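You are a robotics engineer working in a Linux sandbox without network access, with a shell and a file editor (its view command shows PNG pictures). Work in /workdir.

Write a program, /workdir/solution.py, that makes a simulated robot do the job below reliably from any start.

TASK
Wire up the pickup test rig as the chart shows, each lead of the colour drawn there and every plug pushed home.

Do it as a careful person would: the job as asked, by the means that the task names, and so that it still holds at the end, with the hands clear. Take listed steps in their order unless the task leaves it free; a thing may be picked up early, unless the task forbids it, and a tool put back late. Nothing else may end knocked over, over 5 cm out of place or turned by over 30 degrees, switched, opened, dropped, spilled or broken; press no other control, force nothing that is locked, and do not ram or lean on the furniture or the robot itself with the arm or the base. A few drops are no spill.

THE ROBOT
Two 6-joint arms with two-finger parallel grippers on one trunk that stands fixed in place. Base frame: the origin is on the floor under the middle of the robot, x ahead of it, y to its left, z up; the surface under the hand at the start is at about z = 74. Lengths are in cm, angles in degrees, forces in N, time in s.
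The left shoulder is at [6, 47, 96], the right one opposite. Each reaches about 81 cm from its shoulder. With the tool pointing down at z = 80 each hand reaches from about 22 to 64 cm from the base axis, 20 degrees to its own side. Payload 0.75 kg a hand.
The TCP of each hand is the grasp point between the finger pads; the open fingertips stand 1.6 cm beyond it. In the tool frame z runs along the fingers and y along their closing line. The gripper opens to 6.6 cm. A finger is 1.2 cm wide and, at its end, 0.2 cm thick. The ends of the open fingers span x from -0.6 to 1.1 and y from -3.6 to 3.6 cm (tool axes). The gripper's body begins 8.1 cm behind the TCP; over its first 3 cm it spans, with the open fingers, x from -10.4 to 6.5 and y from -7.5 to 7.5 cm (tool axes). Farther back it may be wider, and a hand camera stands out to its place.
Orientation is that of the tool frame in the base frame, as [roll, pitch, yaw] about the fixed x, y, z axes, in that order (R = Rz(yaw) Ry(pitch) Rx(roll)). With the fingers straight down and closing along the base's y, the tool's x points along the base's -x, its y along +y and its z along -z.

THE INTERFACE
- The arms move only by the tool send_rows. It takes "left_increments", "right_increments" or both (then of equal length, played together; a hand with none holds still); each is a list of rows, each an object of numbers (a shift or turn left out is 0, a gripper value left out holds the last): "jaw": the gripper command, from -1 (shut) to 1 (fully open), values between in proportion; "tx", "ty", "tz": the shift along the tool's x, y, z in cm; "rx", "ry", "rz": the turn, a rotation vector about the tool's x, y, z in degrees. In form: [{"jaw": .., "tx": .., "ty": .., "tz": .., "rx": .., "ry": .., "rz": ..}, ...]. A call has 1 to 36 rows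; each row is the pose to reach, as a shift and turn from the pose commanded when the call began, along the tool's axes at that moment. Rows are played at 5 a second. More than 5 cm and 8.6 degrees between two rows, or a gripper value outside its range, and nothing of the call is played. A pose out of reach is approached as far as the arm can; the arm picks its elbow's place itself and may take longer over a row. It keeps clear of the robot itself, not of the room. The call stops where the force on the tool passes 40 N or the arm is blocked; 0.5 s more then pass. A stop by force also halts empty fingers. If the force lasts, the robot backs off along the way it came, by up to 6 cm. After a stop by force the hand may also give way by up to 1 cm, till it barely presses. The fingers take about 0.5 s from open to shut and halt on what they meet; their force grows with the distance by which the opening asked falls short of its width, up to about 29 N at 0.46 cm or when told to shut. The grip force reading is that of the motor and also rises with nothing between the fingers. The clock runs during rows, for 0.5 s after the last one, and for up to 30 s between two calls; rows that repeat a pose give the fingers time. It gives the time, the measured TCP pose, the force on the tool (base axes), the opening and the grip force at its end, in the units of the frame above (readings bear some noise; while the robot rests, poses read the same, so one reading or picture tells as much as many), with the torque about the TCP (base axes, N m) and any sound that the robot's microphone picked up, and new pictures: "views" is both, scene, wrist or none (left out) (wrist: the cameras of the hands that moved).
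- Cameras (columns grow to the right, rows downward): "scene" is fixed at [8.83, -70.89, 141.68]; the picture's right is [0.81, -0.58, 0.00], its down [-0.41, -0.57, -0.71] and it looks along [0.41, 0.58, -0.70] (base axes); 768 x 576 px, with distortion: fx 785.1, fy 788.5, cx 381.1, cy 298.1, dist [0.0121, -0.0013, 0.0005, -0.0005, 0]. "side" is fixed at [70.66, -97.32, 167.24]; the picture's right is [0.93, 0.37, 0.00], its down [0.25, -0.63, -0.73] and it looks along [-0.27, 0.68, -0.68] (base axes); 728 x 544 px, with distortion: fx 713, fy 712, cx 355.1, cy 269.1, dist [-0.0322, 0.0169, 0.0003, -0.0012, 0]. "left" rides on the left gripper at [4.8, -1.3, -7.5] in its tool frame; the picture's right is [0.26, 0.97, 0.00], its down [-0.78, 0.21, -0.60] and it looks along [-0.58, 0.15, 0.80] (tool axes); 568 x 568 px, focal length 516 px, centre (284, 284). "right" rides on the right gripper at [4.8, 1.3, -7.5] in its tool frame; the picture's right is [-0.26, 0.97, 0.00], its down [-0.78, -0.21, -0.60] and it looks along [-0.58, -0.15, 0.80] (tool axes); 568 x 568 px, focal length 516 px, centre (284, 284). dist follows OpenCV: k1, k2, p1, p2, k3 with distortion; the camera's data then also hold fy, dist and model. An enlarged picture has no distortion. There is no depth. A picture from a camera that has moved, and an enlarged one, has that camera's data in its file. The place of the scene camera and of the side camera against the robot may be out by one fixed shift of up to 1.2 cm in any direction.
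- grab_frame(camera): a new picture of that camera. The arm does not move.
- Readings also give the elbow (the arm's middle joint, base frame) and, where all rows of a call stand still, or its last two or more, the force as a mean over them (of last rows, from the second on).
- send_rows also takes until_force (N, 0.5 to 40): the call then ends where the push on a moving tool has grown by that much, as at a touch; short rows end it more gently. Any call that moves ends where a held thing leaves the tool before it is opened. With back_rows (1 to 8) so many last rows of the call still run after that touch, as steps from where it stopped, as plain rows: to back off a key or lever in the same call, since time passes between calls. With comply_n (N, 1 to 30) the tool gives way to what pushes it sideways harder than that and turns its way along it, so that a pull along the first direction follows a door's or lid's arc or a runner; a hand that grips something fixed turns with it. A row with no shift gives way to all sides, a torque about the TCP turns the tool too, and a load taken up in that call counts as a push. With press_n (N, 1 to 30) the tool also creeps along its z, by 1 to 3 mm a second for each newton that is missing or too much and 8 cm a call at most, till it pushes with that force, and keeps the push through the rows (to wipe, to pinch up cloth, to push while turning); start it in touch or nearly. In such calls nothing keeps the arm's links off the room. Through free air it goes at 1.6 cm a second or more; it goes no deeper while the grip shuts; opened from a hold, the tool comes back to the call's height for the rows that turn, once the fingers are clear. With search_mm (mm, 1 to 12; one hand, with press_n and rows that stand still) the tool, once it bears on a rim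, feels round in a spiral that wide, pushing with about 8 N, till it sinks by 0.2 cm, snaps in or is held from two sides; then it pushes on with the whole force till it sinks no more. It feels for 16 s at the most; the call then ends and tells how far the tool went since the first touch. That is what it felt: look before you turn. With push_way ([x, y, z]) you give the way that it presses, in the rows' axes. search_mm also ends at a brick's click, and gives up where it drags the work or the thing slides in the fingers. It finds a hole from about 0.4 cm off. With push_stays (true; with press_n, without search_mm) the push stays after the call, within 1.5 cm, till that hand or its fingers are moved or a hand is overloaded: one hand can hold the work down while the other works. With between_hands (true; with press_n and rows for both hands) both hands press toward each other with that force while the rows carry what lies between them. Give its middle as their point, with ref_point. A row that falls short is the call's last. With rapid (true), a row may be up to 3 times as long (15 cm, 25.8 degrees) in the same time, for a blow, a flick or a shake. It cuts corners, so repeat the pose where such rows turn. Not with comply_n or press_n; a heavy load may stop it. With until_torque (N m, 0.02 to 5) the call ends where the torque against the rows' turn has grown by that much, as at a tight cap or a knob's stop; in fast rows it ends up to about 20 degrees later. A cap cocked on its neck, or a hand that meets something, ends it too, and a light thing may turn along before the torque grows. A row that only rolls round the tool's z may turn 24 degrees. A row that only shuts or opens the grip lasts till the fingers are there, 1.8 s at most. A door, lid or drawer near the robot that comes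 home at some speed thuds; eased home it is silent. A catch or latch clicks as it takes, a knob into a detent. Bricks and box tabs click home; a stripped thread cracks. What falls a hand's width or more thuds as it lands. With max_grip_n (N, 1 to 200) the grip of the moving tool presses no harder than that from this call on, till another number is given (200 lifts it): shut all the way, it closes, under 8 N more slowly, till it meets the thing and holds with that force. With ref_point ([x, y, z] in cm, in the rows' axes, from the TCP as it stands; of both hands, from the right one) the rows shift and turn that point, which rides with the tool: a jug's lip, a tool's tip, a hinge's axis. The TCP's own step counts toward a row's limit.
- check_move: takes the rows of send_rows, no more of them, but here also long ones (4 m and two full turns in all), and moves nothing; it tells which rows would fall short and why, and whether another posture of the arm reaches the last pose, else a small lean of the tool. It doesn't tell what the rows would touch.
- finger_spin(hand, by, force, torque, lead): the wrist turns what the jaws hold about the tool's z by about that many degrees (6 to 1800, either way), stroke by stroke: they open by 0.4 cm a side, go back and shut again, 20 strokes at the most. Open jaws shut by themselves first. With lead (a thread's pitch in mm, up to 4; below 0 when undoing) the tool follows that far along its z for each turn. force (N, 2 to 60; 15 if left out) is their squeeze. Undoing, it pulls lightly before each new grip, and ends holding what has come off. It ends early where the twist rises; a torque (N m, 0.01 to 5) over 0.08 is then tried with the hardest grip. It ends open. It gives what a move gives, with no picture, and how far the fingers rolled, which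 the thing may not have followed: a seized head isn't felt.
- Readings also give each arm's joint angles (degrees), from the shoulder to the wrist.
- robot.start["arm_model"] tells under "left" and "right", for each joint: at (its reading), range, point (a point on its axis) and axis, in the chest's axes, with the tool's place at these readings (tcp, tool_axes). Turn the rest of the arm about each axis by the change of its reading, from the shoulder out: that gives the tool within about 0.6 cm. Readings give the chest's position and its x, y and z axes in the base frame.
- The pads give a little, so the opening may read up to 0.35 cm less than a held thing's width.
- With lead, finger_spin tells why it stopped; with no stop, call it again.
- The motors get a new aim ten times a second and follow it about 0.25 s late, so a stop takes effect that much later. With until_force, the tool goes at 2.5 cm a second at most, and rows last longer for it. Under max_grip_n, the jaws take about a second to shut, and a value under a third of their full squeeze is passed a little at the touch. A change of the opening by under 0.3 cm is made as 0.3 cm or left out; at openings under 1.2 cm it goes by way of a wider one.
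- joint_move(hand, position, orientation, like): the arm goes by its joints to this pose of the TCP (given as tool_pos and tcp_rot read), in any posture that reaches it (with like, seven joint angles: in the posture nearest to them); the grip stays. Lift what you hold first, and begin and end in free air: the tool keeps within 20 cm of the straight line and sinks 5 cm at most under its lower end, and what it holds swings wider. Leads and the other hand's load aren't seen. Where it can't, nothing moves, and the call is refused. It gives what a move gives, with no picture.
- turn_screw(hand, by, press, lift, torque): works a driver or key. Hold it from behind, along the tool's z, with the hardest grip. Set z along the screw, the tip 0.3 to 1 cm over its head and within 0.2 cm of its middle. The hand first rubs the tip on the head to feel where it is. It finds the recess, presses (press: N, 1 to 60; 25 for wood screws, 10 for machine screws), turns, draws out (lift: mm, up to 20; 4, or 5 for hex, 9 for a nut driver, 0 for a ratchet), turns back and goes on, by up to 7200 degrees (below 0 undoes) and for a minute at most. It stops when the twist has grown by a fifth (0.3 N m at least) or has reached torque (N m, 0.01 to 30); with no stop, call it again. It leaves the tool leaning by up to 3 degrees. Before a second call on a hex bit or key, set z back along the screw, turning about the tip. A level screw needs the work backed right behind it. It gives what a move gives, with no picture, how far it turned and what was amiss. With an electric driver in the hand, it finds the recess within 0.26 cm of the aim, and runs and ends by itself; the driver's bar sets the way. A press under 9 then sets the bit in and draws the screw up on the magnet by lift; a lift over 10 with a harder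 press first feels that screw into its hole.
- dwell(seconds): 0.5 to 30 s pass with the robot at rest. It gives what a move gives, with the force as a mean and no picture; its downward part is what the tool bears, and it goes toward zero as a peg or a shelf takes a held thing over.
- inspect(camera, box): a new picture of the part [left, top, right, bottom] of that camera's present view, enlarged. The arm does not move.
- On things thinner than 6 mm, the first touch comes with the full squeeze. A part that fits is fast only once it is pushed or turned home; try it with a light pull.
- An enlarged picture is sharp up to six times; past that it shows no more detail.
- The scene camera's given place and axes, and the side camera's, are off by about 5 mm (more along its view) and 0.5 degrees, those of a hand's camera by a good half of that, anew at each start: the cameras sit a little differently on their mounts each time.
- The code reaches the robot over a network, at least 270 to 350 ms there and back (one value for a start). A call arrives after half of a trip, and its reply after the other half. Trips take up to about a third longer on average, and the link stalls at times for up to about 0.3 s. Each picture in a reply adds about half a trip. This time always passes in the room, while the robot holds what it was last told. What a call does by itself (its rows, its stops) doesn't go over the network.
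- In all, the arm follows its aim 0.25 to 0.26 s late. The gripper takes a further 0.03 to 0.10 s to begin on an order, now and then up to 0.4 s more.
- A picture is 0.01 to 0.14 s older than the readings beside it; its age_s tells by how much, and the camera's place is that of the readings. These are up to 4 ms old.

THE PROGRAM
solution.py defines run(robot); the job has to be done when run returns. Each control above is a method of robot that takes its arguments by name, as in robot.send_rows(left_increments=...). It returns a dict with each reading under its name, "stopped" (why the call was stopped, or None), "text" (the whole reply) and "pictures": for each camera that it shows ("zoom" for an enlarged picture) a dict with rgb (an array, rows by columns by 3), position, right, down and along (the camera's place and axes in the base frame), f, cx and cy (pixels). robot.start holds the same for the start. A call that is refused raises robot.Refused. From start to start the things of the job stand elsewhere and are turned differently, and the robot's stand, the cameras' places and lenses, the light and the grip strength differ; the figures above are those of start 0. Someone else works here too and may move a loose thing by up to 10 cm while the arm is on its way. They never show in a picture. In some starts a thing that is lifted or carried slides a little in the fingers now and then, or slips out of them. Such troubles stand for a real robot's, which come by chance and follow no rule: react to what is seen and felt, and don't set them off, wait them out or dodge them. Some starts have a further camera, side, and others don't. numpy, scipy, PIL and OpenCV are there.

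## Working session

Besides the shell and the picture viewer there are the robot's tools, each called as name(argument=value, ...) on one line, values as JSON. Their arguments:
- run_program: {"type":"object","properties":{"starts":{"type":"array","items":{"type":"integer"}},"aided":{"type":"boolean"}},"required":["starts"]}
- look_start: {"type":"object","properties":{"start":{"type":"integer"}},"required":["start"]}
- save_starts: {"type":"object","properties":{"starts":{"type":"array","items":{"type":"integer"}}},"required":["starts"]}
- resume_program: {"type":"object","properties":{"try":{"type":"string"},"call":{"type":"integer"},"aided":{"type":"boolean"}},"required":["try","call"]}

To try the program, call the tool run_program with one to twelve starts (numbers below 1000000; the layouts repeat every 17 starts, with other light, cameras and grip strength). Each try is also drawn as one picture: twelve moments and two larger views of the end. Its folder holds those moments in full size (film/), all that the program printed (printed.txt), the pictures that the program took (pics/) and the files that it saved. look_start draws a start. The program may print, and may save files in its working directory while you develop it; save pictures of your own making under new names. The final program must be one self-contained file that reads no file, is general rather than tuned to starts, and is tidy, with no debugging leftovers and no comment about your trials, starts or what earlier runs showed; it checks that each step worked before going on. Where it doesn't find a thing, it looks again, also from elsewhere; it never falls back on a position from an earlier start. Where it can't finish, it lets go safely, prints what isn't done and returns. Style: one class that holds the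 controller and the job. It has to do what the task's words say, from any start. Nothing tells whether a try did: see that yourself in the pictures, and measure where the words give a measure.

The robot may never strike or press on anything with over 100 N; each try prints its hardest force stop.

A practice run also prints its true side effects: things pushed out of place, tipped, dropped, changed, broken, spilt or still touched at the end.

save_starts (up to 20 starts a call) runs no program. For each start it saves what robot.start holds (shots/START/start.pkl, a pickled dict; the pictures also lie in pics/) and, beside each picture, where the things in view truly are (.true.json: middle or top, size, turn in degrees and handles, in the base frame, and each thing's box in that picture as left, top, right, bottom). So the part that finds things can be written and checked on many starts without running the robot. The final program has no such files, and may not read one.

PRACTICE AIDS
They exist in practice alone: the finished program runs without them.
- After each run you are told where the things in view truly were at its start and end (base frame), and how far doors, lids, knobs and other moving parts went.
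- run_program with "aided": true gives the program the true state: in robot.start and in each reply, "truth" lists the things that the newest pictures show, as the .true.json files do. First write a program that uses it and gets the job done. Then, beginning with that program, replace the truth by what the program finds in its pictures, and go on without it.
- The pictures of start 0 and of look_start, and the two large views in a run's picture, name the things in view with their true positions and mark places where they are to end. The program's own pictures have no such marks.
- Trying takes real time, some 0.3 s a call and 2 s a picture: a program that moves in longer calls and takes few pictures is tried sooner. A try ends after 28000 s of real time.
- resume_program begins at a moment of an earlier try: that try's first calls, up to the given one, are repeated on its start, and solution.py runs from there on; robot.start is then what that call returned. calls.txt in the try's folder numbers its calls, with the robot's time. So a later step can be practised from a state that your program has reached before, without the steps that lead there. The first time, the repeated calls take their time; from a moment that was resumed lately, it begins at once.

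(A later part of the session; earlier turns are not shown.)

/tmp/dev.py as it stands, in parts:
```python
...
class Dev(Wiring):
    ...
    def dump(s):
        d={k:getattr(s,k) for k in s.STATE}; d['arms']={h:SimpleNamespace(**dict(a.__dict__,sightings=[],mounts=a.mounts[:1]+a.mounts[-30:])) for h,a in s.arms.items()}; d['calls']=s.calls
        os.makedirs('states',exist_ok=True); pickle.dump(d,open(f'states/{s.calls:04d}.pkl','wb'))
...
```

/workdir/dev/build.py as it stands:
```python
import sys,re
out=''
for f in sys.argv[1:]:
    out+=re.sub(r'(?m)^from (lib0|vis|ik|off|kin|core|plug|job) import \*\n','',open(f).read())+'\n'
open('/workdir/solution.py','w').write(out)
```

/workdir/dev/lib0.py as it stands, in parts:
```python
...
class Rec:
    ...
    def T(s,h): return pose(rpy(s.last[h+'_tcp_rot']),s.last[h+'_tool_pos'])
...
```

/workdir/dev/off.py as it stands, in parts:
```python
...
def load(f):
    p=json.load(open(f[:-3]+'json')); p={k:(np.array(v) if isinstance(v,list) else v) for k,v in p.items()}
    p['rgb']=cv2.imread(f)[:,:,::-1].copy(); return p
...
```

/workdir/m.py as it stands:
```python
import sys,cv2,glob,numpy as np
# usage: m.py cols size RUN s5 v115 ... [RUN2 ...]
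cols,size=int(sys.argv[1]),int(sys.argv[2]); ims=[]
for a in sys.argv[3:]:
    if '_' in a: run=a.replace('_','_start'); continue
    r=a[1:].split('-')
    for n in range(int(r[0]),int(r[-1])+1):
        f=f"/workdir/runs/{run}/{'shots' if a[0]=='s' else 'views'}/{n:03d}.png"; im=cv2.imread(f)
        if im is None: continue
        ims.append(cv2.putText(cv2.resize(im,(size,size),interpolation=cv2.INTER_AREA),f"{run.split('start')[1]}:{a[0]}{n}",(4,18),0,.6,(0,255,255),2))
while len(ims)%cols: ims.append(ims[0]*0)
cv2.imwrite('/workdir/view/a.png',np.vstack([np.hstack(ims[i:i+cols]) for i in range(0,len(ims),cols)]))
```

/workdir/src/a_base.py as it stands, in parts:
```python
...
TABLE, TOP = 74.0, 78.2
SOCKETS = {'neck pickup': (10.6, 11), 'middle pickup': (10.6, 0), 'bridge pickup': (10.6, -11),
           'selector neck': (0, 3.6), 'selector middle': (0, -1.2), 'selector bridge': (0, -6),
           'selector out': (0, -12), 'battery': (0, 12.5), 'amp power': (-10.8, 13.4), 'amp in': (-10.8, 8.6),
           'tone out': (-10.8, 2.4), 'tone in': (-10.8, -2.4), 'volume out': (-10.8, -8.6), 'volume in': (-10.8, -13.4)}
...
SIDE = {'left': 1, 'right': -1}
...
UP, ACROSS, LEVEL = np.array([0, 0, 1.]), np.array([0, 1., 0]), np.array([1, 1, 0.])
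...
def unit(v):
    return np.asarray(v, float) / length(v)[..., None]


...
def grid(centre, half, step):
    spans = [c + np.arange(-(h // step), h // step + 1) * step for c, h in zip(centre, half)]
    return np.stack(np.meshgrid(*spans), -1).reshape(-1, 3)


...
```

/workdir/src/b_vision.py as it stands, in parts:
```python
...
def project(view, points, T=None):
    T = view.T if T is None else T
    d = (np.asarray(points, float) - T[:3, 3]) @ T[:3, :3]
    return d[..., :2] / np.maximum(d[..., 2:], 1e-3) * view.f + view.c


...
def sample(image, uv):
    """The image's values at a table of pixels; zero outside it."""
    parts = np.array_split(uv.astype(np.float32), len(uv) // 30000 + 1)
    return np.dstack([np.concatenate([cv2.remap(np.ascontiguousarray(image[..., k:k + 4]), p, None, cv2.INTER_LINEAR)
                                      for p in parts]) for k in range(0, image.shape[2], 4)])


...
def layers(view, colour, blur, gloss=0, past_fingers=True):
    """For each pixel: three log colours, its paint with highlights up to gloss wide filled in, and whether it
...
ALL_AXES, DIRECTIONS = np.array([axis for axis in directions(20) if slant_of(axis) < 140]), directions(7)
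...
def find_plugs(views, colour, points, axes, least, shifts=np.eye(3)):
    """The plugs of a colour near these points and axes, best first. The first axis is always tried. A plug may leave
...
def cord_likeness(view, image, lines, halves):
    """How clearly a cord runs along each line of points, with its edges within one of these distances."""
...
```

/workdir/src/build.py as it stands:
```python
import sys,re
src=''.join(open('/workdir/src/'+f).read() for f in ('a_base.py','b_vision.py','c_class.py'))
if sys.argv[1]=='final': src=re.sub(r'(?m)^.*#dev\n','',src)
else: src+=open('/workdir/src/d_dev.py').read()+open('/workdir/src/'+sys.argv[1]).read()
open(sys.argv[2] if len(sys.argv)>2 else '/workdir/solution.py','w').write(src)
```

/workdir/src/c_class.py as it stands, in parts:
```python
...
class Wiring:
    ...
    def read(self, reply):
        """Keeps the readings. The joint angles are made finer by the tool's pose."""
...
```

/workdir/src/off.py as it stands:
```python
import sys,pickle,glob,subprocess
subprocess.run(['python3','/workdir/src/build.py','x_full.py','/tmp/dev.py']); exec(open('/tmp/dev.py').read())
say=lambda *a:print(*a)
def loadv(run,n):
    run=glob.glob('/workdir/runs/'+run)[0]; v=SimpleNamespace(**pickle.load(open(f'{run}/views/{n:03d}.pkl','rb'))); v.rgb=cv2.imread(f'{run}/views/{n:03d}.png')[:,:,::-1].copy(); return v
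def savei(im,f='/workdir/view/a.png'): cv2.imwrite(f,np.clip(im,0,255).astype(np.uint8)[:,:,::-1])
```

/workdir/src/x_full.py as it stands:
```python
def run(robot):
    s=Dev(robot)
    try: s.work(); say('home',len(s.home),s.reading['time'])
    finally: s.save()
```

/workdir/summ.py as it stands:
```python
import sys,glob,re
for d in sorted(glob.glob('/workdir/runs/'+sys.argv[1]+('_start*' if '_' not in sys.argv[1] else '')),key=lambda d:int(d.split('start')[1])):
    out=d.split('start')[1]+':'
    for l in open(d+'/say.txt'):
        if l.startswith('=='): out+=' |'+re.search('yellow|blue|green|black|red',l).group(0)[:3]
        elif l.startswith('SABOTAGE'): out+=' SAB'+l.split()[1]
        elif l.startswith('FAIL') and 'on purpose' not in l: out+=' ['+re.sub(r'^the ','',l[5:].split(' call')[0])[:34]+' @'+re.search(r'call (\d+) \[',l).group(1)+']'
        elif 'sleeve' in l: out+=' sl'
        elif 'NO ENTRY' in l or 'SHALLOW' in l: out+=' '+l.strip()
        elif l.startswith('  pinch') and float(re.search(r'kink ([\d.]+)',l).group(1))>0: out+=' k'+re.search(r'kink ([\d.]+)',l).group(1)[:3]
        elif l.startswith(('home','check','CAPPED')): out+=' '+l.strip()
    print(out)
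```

View /workdir/view/a.png

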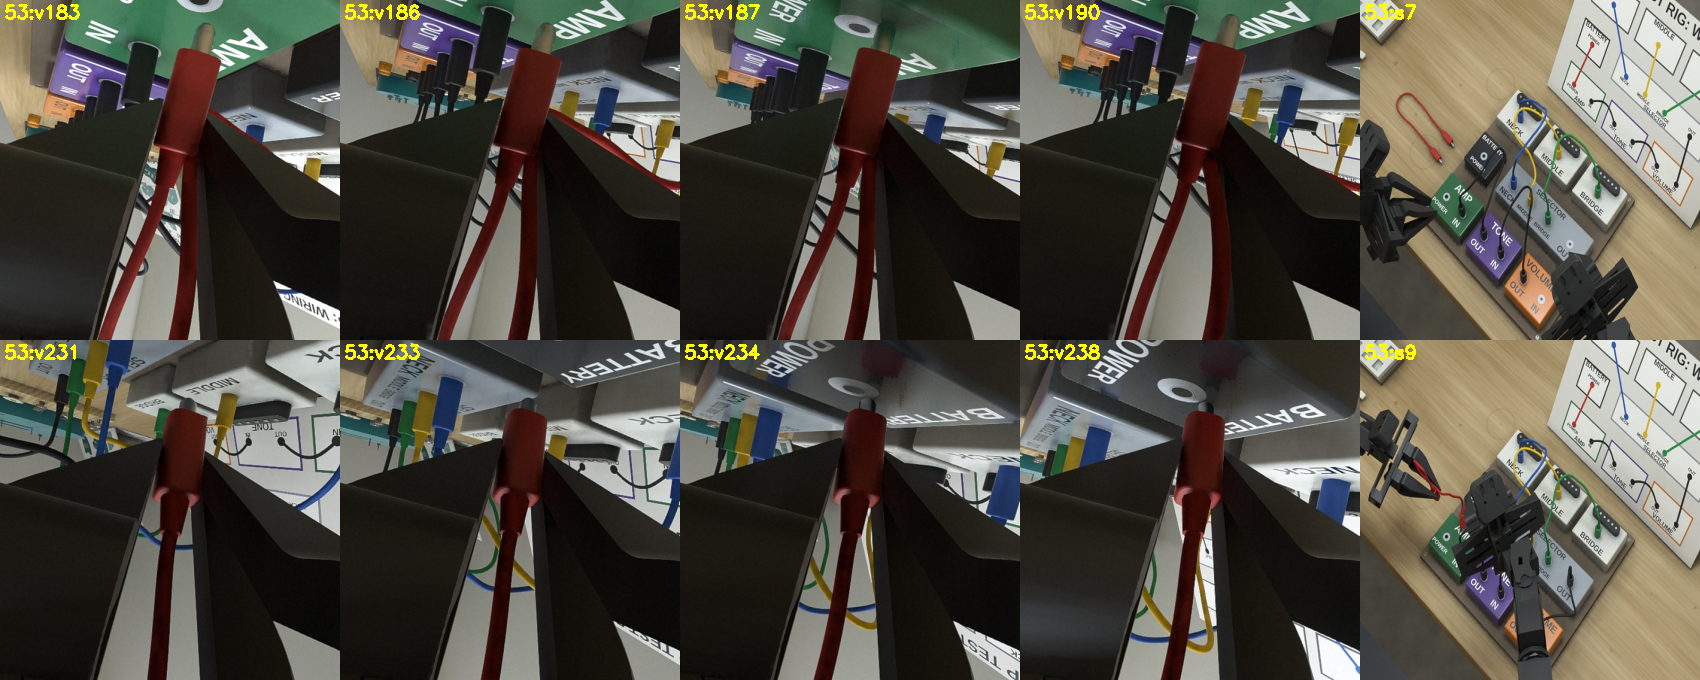

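```bash
cd /workdir; sed -i "s/re.search('yellow|blue|green|black|red',l)/re.search('yellow|blue|green|black|red',l)/" summ.py; awk '/^== .*colour=.red/{f=1} f' runs/044_start53/say.txt | grep -v "TEXT\|table views\|found\|pick view\|option\|  try\|press" | cut -c1-150 | sed -n 8,60p; python3 m.py 5 340 044_53 v176-182 v226-228
```

```text
 step red [] [] plug cord call 481 t 1454.4
  approach battery -67.92 50.86
  carried [0.14 -0.06 0.19] [[1.5, -0.3, 1.7], [-0.1, -0.5, 1.9]]
  in hand 173 [0.43 -0.01 1.27] was [0.39 0. 1.24] tilt 52.83 50.52 0.61
  ref 174 stroke err [0. -0.07 -0.04] hole [0.27 -0.08 -0.04] seen [0.17 -0.1 0. ]
   shift 0 175
  corner 0.88
 step red ['battery'] [] None cord call 498 t 1495.5
  hanging [177, 178] [([0.75, -0.77, 0.14], [0.03, 0.02, -1. ], 0.76)]
  take -30 1.0 179
  take -30 1.12 180
 step red ['battery'] [] plug None call 516 t 1540.4
  approach amp power -74.82 50.36
  carried [0.01 -0.08 -0.11] [[0.3, 0.4, 3.3]]
  in hand 183 [0.87 0.17 1.54] was [0.32 -0. 1.08] tilt 60.20 50.08 0.61
  in hand 186 [0.86 0.11 1.54] was [0.87 0.17 1.54] tilt 61.57 60.20 0.65
  ref 187 stroke err [0.04 -0.15 -0.24] hole [0.87 -0.13 -0.24] seen [0.29 -0.1 0. ]
  NO ENTRY
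  in hand 190 [1.04 0.16 1.64] was [0.86 0.11 1.54] tilt 66.88 61.57 0.64
  in hand 193 [1.05 0.21 1.64] was [0.86 0.11 1.54] tilt 65.51 61.57 0.63
  in hand 196 [1.05 0.19 1.64] was [0.86 0.11 1.54] tilt 67.06 61.57 0.63
FAIL the plug has turned in the fingers call 553 [1.08, 2.96]
  shot 9
 step red ['battery'] [] plug None call 558 t 1647.4
 step red ['battery'] [] None None call 562 t 1657.8
  approach battery -67.92 50.86
FAIL the left hand does not have the plug call 567 [0.0, 2.96]
  shot 10
 step red [] [] None None call 572 t 1681.2
  rig views [197, 198, 199, 200, 201, 202, 203, 204]
  closed 1.12 opening 3.4 at [0.3 -0.11 -0.16] tilt 49.28
 step red [] [] plug None call 602 t 1804.5
  hanging [219, 220] [([-4.59, 0.9, 6.93], [0.42, 0.12, -0.9 ], 0.73)]
  hanging [221, 222] [([0.08, -0.09, -0.01], [0.44, 0.14, -0.89], 0.73)]
  pinch [43.36 4.34 112.97] kink 0.40 azimuth 80 [-0.88 0.03 6.05]
 step red [] [] plug cord call 612 t 1849.0
  approach battery -67.92 50.86
  carried [0.1 -0.06 -0.21] [[0.9, -0.2, 1.7], [0.8, -0.6, 2.2]]
  in hand 227 [0.39 0.07 1.32] was [0.3 0. 1.24] tilt 42.00 49.28 0.48
  in hand 230 [0.39 0.15 1.32] was [0.39 0.07 1.32] tilt 59.06 42.00 0.45
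  in hand 233 [-0.42 0.4 0.83] was [0.39 0.15 1.32] tilt 60.26 59.06 0.47
  ref 234 stroke err [0.32 0.05 0.52] hole [-1.85 0.09 0.52] seen [0.26 -0.1 0. ]
  NO ENTRY
  in hand 237 [-0.37 0.34 0.86] was [-0.42 0.4 0.83] tilt 53.32 60.26 0.44
  ref 238 stroke err [0.25 0.26 0.44] hole [-0.95 0.02 0.44] seen [0.21 -0.09 0. ]
  NO ENTRY
  in hand 241 [-0.34 0.38 0.88] was [-0.37 0.34 0.86] tilt 48.01 53.32 0.47
  ref 242 stroke err [0.38 0.32 0.41] hole [-0.69 -0.01 0.41] seen [0.14 -0.11 0. ]
  NO ENTRY
FAIL the plug does not go into battery call 665 [1.08, 0.16]
  shot 11
CAPPED
home 12 1999.8
```

View /workdir/view/a.png

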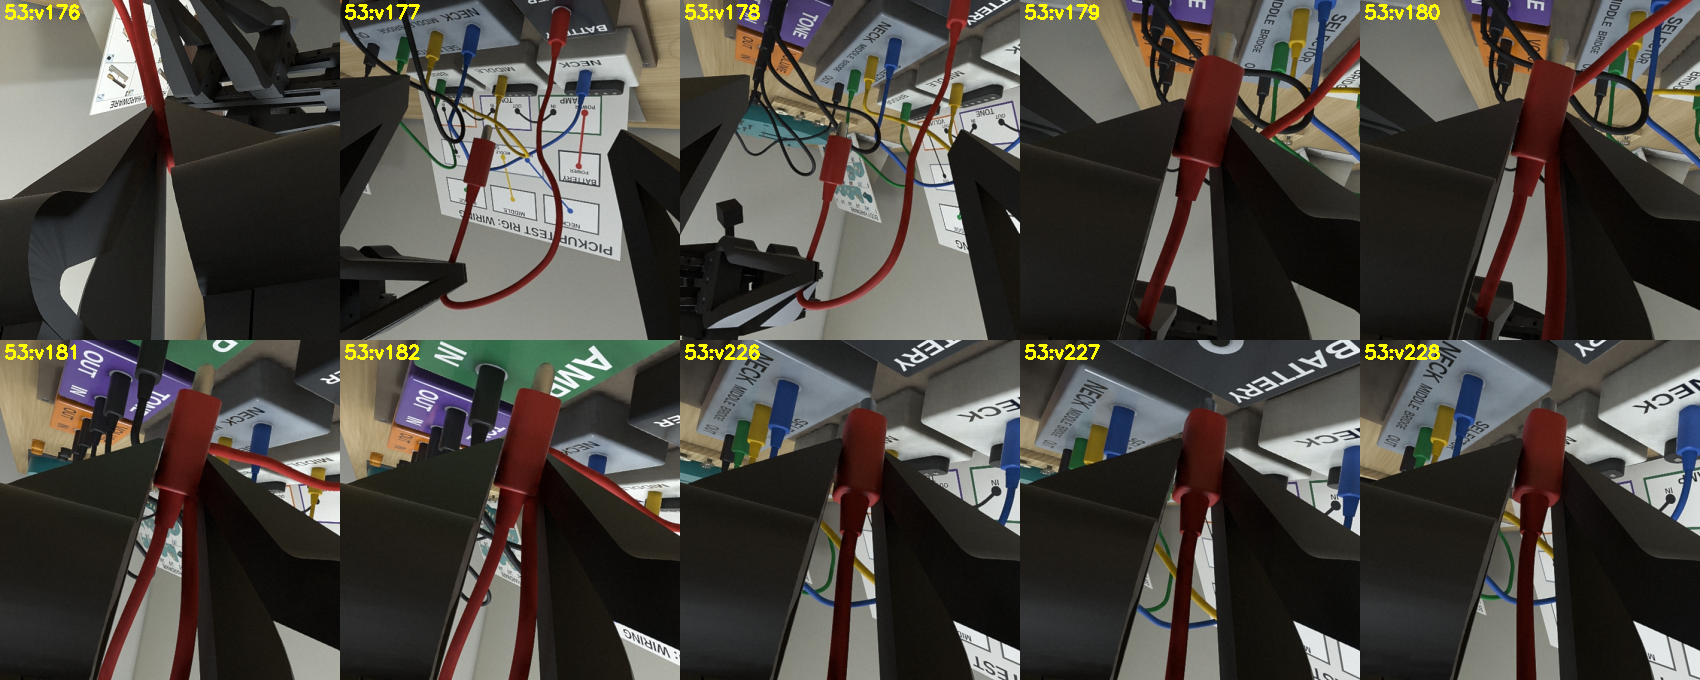

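```bash
cd /workdir; cat > /tmp/strand.py <<'E'
exec(open('/workdir/src/off.py').read())
import re,collections,sys
def strand(views,colour,middle,dz):
    images=[layers(v,colour,.8,5) for v in views]
    pts=grid(middle+UP*dz,(9,9,0),.2)
    keep=np.ones(len(pts),bool)
    for v,im in zip(views,images):
        keep&=sample(im,project(v,pts)[:,None])[:,0,3]>.3
        side=unit(np.cross(UP,middle-v.T[:3,3])); keep&=abs((pts-middle)@side)>1
    pts=pts[keep]
    if not len(pts): return None,0
    best=(0,None)
    for d in DIRECTIONS[DIRECTIONS[:,2]>.8]:
        lines=pts[:,None]+d*np.linspace(-1.3,1.3,7)[:,None]
        s=np.prod([cord_likeness(v,im,lines,[.33]) for v,im in zip(views,images)],0)
        if s.max()>best[0]: best=(s.max(),pts[s.argmax()])
    return best[1],best[0]
res=[]
for d in sorted(sum((glob.glob(f'runs/{r}_start*') for r in sys.argv[1:]),[])):
    run=d.split('/')[1]; st=None
    for l in open(d+'/say.txt'):
        if l.startswith('=='): col=re.search("colour='(\w+)",l).group(1); worker=re.search("worker='(\w+)",l).group(1)
        if l.startswith(' step'): st=re.search(r"\['([a-z ]+)'\] \[\] None cord call (\d+)",l)
        if l.startswith('  hanging') and st:
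            ns=[int(x) for x in re.search(r'\[(\d+), (\d+)\]',l).groups()]; views=[loadv(run,n) for n in ns]
            S=pickle.load(open(f'{d}/states/{int(st.group(2)):04d}.pkl','rb')); first=np.r_[S['rig']+SOCKETS[st.group(1)],TOP]
            ps=find_plugs(views,col,grid(first+(0,0,13),(12,9,2),.3),[-UP],.45); sock=st.group(1); st=None
            if not ps: continue
            m=ps[0].middle; p,s=strand(views,col,m,2.5)
            if p is None: continue
            f=np.array([1,SIDE[worker],1]); res.append((sock,run,ns,(first-m)*f,(p-m)*f,s))
pickle.dump(res,open('/tmp/strand.pkl','wb'))
g=collections.defaultdict(list)
for r in res: g[r[0]].append(r)
for k,v in g.items():
    print(k,' '.join(f"{r[1].split('start')[1]}:({r[3][0]:.0f},{r[3][1]:.0f})>({r[4][0]:.1f},{r[4][1]:.1f}){'?' if r[5]<.3 else ''}" for r in v))
E
time python3 /tmp/strand.py 043 044
```

```text
middle pickup 21:(8,1)>(8.8,0.2) 35:(7,0)>(8.2,-0.6) 38:(7,1)>(8.2,0.0) 42:(7,0)>(8.8,0.6) 45:(6,0)>(2.6,5.6) 47:(7,1)>(8.8,0.2) 48:(7,0)>(8.4,0.6) 49:(7,0)>(8.4,0.8) 50:(7,1)>(8.4,0.6) 55:(7,1)>(8.8,0.2) 35:(7,0)>(8.8,-0.2) 47:(7,0)>(8.6,-0.2) 48:(7,1)>(8.4,1.0) 49:(7,0)>(8.4,0.8) 57:(7,0)>(8.0,0.6) 58:(7,-0)>(8.6,-0.2) 59:(7,0)>(8.6,0.0) 61:(7,0)>(8.2,0.6) 68:(7,0)>(8.8,-0.2)
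neck pickup 21:(7,1)>(8.8,0.4) 35:(7,0)>(8.8,0.6) 38:(7,-0)>(3.8,4.4) 45:(7,0)>(8.8,0.4)? 50:(8,1)>(8.4,1.0) 55:(8,0)>(8.8,0.4) 35:(7,0)>(8.8,0.2) 45:(8,0)>(8.8,0.2) 53:(7,1)>(8.6,1.0) 57:(8,3)>(3.8,2.2) 59:(7,1)>(8.6,0.6) 61:(7,-0)>(3.4,4.4) 68:(8,0)>(8.6,0.4) 73:(7,0)>(8.8,0.8)
bridge pickup 21:(7,1)>(8.2,1.4) 35:(7,0)>(8.2,-0.0) 38:(6,1)>(6.8,1.0) 42:(7,0)>(7.6,0.6) 43:(9,3)>(0.8,1.2) 45:(8,2)>(8.8,1.0) 46:(6,-0)>(3.0,4.6) 47:(8,0)>(7.8,0.4) 48:(6,1)>(3.2,4.8) 49:(7,-0)>(7.8,1.0) 50:(6,1)>(2.2,2.8) 55:(6,0)>(2.6,4.8) 35:(8,0)>(8.6,0.4) 45:(8,1)>(7.8,0.8) 47:(7,0)>(8.0,0.2) 48:(7,1)>(8.6,0.2) 49:(8,-0)>(7.6,0.4) 53:(8,1)>(8.8,0.6)? 57:(8,0)>(8.4,0.4) 58:(8,0)>(7.8,0.4) 59:(7,1)>(8.2,1.0) 61:(7,2)>(8.2,1.6) 68:(7,-0)>(2.8,4.6) 73:(6,2)>(2.6,6.2)
selector out 21:(6,-0)>(2.2,4.4) 35:(8,0)>(8.6,-0.6) 38:(7,0)>(7.8,-0.2) 42:(8,0)>(8.4,0.2) 43:(8,0)>(8.4,-0.2) 45:(6,2)>(4.0,5.0) 45:(6,2)>(3.0,3.4) 46:(8,-0)>(8.6,-0.6) 47:(7,-0)>(8.2,-0.2) 48:(6,0)>(3.8,4.2) 50:(8,-0)>(8.2,0.6) 55:(7,-0)>(8.4,-0.6) 35:(8,0)>(8.6,-0.8) 45:(6,2)>(4.2,5.0) 47:(8,0)>(8.2,-0.2) 48:(7,0)>(3.8,4.6) 49:(6,0)>(6.0,-1.0) 53:(6,-0)>(3.8,3.2) 57:(8,0)>(8.2,0.2) 58:(7,1)>(8.0,0.2) 61:(8,0)>(0.2,3.8)? 68:(7,-0)>(2.8,4.2) 73:(8,0)>(8.6,1.2)
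battery 21:(7,-0)>(2.6,4.6) 35:(6,0)>(3.0,4.4) 38:(8,-0)>(8.4,-0.4) 42:(7,0)>(3.2,5.2) 43:(6,0)>(2.8,4.6) 45:(6,0)>(2.8,5.2) 46:(7,0)>(3.4,4.8) 47:(6,1)>(3.4,5.2) 47:(6,1)>(3.8,4.6) 48:(7,0)>(3.2,4.6) 50:(7,0)>(2.8,4.4) 55:(7,-1)>(4.4,3.4) 35:(6,-0)>(3.2,4.4) 45:(6,0)>(2.4,5.4) 47:(7,1)>(3.2,4.8) 48:(6,0)>(3.0,5.2) 49:(7,1)>(3.0,5.0) 53:(6,1)>(2.6,4.4) 57:(7,0)>(2.4,4.4) 58:(7,1)>(2.8,4.6) 61:(6,-0)>(3.0,4.2) 68:(6,-0)>(2.8,4.6) 73:(6,0)>(2.4,4.2)
tone in 35:(-8,-1)>(0.0,-7.8)? 38:(-9,-1)>(-4.8,-4.2)? 42:(-9,-0)>(-0.8,-7.4)? 43:(-8,0)>(0.2,-8.2)? 45:(-9,0)>(-1.2,-3.8)? 46:(-8,0)>(-4.6,-0.4)? 48:(-9,0)>(-0.4,-6.0)? 49:(-8,1)>(-2.8,5.6)? 55:(-9,-1)>(-0.6,-7.8)?
tone out 46:(-9,-0)>(-4.2,7.4)? 47:(-7,0)>(0.6,4.2) 49:(-8,1)>(-1.0,-2.6)?/tmp/strand.py:22: SyntaxWarning: invalid escape sequence '\w'
  if l.startswith('=='): col=re.search("colour='(\w+)",l).group(1); worker=re.search("worker='(\w+)",l).group(1)
/tmp/strand.py:22: SyntaxWarning: invalid escape sequence '\w'
  if l.startswith('=='): col=re.search("colour='(\w+)",l).group(1); worker=re.search("worker='(\w+)",l).group(1)

real	5m54.794s
user	5m51.845s
sys	0m2.751s
```

```bash
cd /workdir; cat > /tmp/cw.py <<'E'
import re,glob,sys,collections,numpy as np
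R=[]
for d in sorted(sum((glob.glob(f'runs/{r}_start*') for r in sys.argv[1:]),[])):
    w=None;cur=None;hist=[]
    for l in open(d+'/say.txt'):
        if l.startswith('=='): col=re.search(r"colour='(\w+)",l).group(1)
        if l.startswith('  take'): w=float(l.split()[2]); hist.append(w); way=int(l.split()[1])
        if l.startswith('  approach'):
            cur=dict(run=d[5:].replace('start',''),col=col,sock=' '.join(l.split()[1:-2]),w=w,hist=hist,n=0,ev='',snap=False,way=way if w else None,tilts=[],widths=[]); R.append(cur); w=None; hist=[]
        if cur:
            if l.startswith('  in hand'): cur['tilts'].append(float(l.split('tilt')[1].split()[0]))
            if l.startswith('   press') and not cur['snap']: cur['n']+=1; cur['widths'].append(float(l.split()[-1]))
            if 'heard: snap' in l: cur['snap']=True
            if 'sleeve' in l: cur['ev']+='s'
            if 'SHALLOW' in l: cur['ev']+='S'
            if 'NO ENTRY' in l: cur['ev']+='N'
            if l.startswith('FAIL'): cur['ev']+='F'; cur=None
            elif l.startswith(' step'): cur=None
for lo,hi in ((0,1.07),(1.07,1.13),(1.13,1.185),(1.185,2)):
    s=[r for r in R if r['w'] and lo<=r['w']<hi]
    print(lo,hi,len(s),'pushes',np.bincount([min(r['n'],6) for r in s]),[(r['run'],r['sock'][:9],r['ev']) for r in s if r['ev']])
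s=[r for r in R if not r['w']]; print('table',len(s),np.bincount([min(r['n'],6) for r in s]),[(r['run'],r['sock'][:9],r['ev']) for r in s if r['ev']])
print([(r['hist'],r['n'],r['widths'][-1:]) for r in R if r['w'] and r['w']>=1.185])
print('first widths',np.histogram([r['hist'][0] for r in R if r['hist']],[0,1.05,1.1,1.15,1.185,1.21,1.24,1.27,2])[0])
E
python3 /tmp/cw.py 043 044
```

```text
0 1.07 4 pushes [0 0 1 0 0 1 2] [('043_45', 'volume in', 's'), ('044_68', 'tone in', 'SF')]
1.07 1.13 91 pushes [ 2  6 25 29 10  3 16] [('043_46', 'volume ou', 'Sss'), ('043_49', 'volume ou', 'SSSF'), ('044_35', 'tone out', 'ssssssF'), ('044_35', 'tone in', 'SF'), ('044_47', 'tone in', 'SF'), ('044_53', 'middle pi', 'F'), ('044_53', 'amp power', 'NF'), ('044_58', 'tone out', 'F'), ('044_59', 'tone in', 'F'), ('044_61', 'tone in', 's'), ('044_68', 'tone in', 'NF'), ('044_68', 'tone in', 'SNF')]
1.13 1.185 61 pushes [ 0  4 21 20  8  2  6] [('043_35', 'volume in', 'SF'), ('043_38', 'selector ', 'S'), ('043_45', 'amp in', 'ssF'), ('043_48', 'amp in', 'ssF'), ('043_50', 'volume ou', 'Ss'), ('044_35', 'selector ', 'S'), ('044_47', 'tone in', 'ssssssF')]
1.185 2 18 pushes [0 7 4 4 2 0 1] []
table 182 [ 9 19 52 66 17  1 18] [('043_35', 'selector ', 'F'), ('043_48', 'amp in', 'ssF'), ('043_49', 'tone in', 'F'), ('044_35', 'tone out', 'F'), ('044_47', 'tone in', 'F'), ('044_53', 'middle pi', 'F'), ('044_53', 'battery', 'F'), ('044_53', 'battery', 'NNNF'), ('044_58', 'amp in', 'ss'), ('044_59', 'tone in', 'F'), ('044_59', 'tone in', 'F'), ('044_59', 'tone in', 'F')]
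[([1.24, 1.2], 4, [1.15]), ([1.22, 1.22], 4, [1.2]), ([1.22, 1.22], 1, [1.22]), ([1.22, 1.21], 1, [1.21]), ([1.22, 1.22], 3, [1.17]), ([1.22, 1.22], 2, [1.22]), ([1.23, 1.22], 2, [1.22]), ([1.22, 1.22], 3, [1.2]), ([1.23, 1.25], 1, [1.23]), ([1.22, 1.2], 3, [1.15]), ([1.22, 1.22], 1, [1.2]), ([1.19, 1.19], 7, [1.1]), ([1.22, 1.22], 2, [1.22]), ([1.2, 1.21], 2, [1.2]), ([1.23, 1.23], 1, [1.23]), ([1.22, 1.22], 1, [1.22]), ([1.22, 1.22], 3, [1.22]), ([1.24, 1.2], 1, [1.2])]
first widths [ 7 19 48 29  5 50 16  0]
```

```bash
cd /workdir; python3 - <<'E'
import cv2,glob,numpy as np
fs=sorted(glob.glob('runs/044_start68/film/*')); print([f.split('/')[-1] for f in fs])
a=cv2.imread('start0/pics/000_side.png'); b=cv2.imread(fs[-1]); b=cv2.resize(b,(int(b.shape[1]*a.shape[0]/b.shape[0]),a.shape[0]))
cv2.imwrite('view/a.png',np.hstack([a,b]))
E
```

```text
['00_0s.png', '01_53s.png', '02_114s.png', '03_184s.png', '04_296s.png', '05_470s.png', '06_728s.png', '07_952s.png', '08_1172s.png', '09_1381s.png', '10_1706s.png', '11_2095s.png']
```

View /workdir/view/a.png

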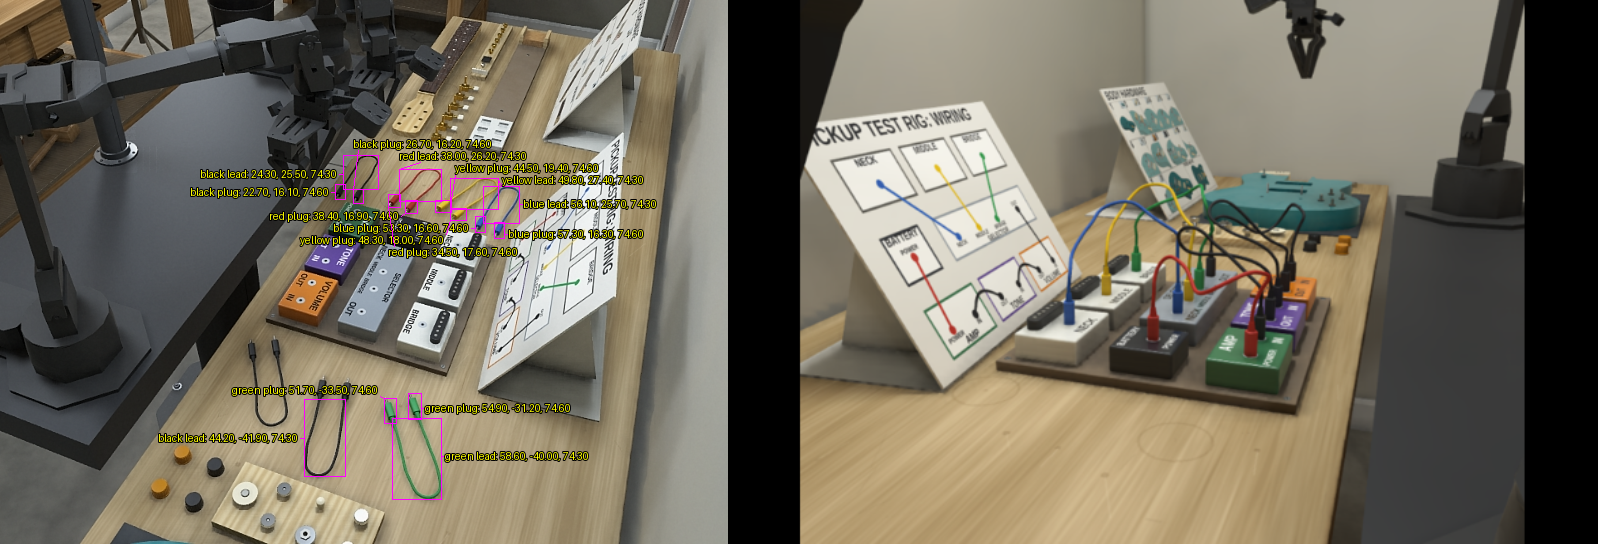

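```bash
cd /workdir; cat > /tmp/mode.py <<'E'
import pickle,re,numpy as np,collections
res=pickle.load(open('/tmp/strand.pkl','rb'))
g=collections.defaultdict(list)
for sock,run,ns,first,p,s in res:
    pick=None
    for l in open(f'runs/{run}/say.txt'):
        if l.startswith('=='): pick=None; n=0
        if l.startswith('  found'): found=[np.array(x.split(),float) for x in re.findall(r'\(\[([^]]*)\]',l.replace(',',''))]
        if l.startswith('  option'):
            m=np.array(re.search(r'\[([^]]*)\]',l).group(1).split(),float); o=[f for f in found if 0.5<np.linalg.norm(f-m)<6]; n+=1
            pick=(f'{np.sign(m[0]-o[0][0]):+.0f}' if len(o)==1 else '?') if n==1 else 're'
        if l.startswith(f'  hanging [{ns[0]},'): break
    g[sock,pick].append('?' if s<.3 else 'straight' if abs(p[0])>5.5 else 'bulge')
for k in sorted(g,key=str): print(k,dict(collections.Counter(g[k])))
E
python3 /tmp/mode.py
```

```text
('battery', '+1') {'bulge': 22}
('battery', '-1') {'straight': 1}
('bridge pickup', '+1') {'bulge': 6}
('bridge pickup', '-1') {'straight': 15, 'bulge': 1, '?': 1}
('bridge pickup', 're') {'straight': 1}
('middle pickup', '+1') {'bulge': 1}
('middle pickup', '-1') {'straight': 18}
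('neck pickup', '+1') {'bulge': 2}
('neck pickup', '-1') {'straight': 10, '?': 1}
('neck pickup', 're') {'bulge': 1}
('selector out', '+1') {'bulge': 8}
('selector out', '-1') {'straight': 14, '?': 1}
('tone in', '+1') {'?': 7}
('tone in', '-1') {'?': 2}
('tone out', '+1') {'?': 2}
('tone out', '-1') {'bulge': 1}
```

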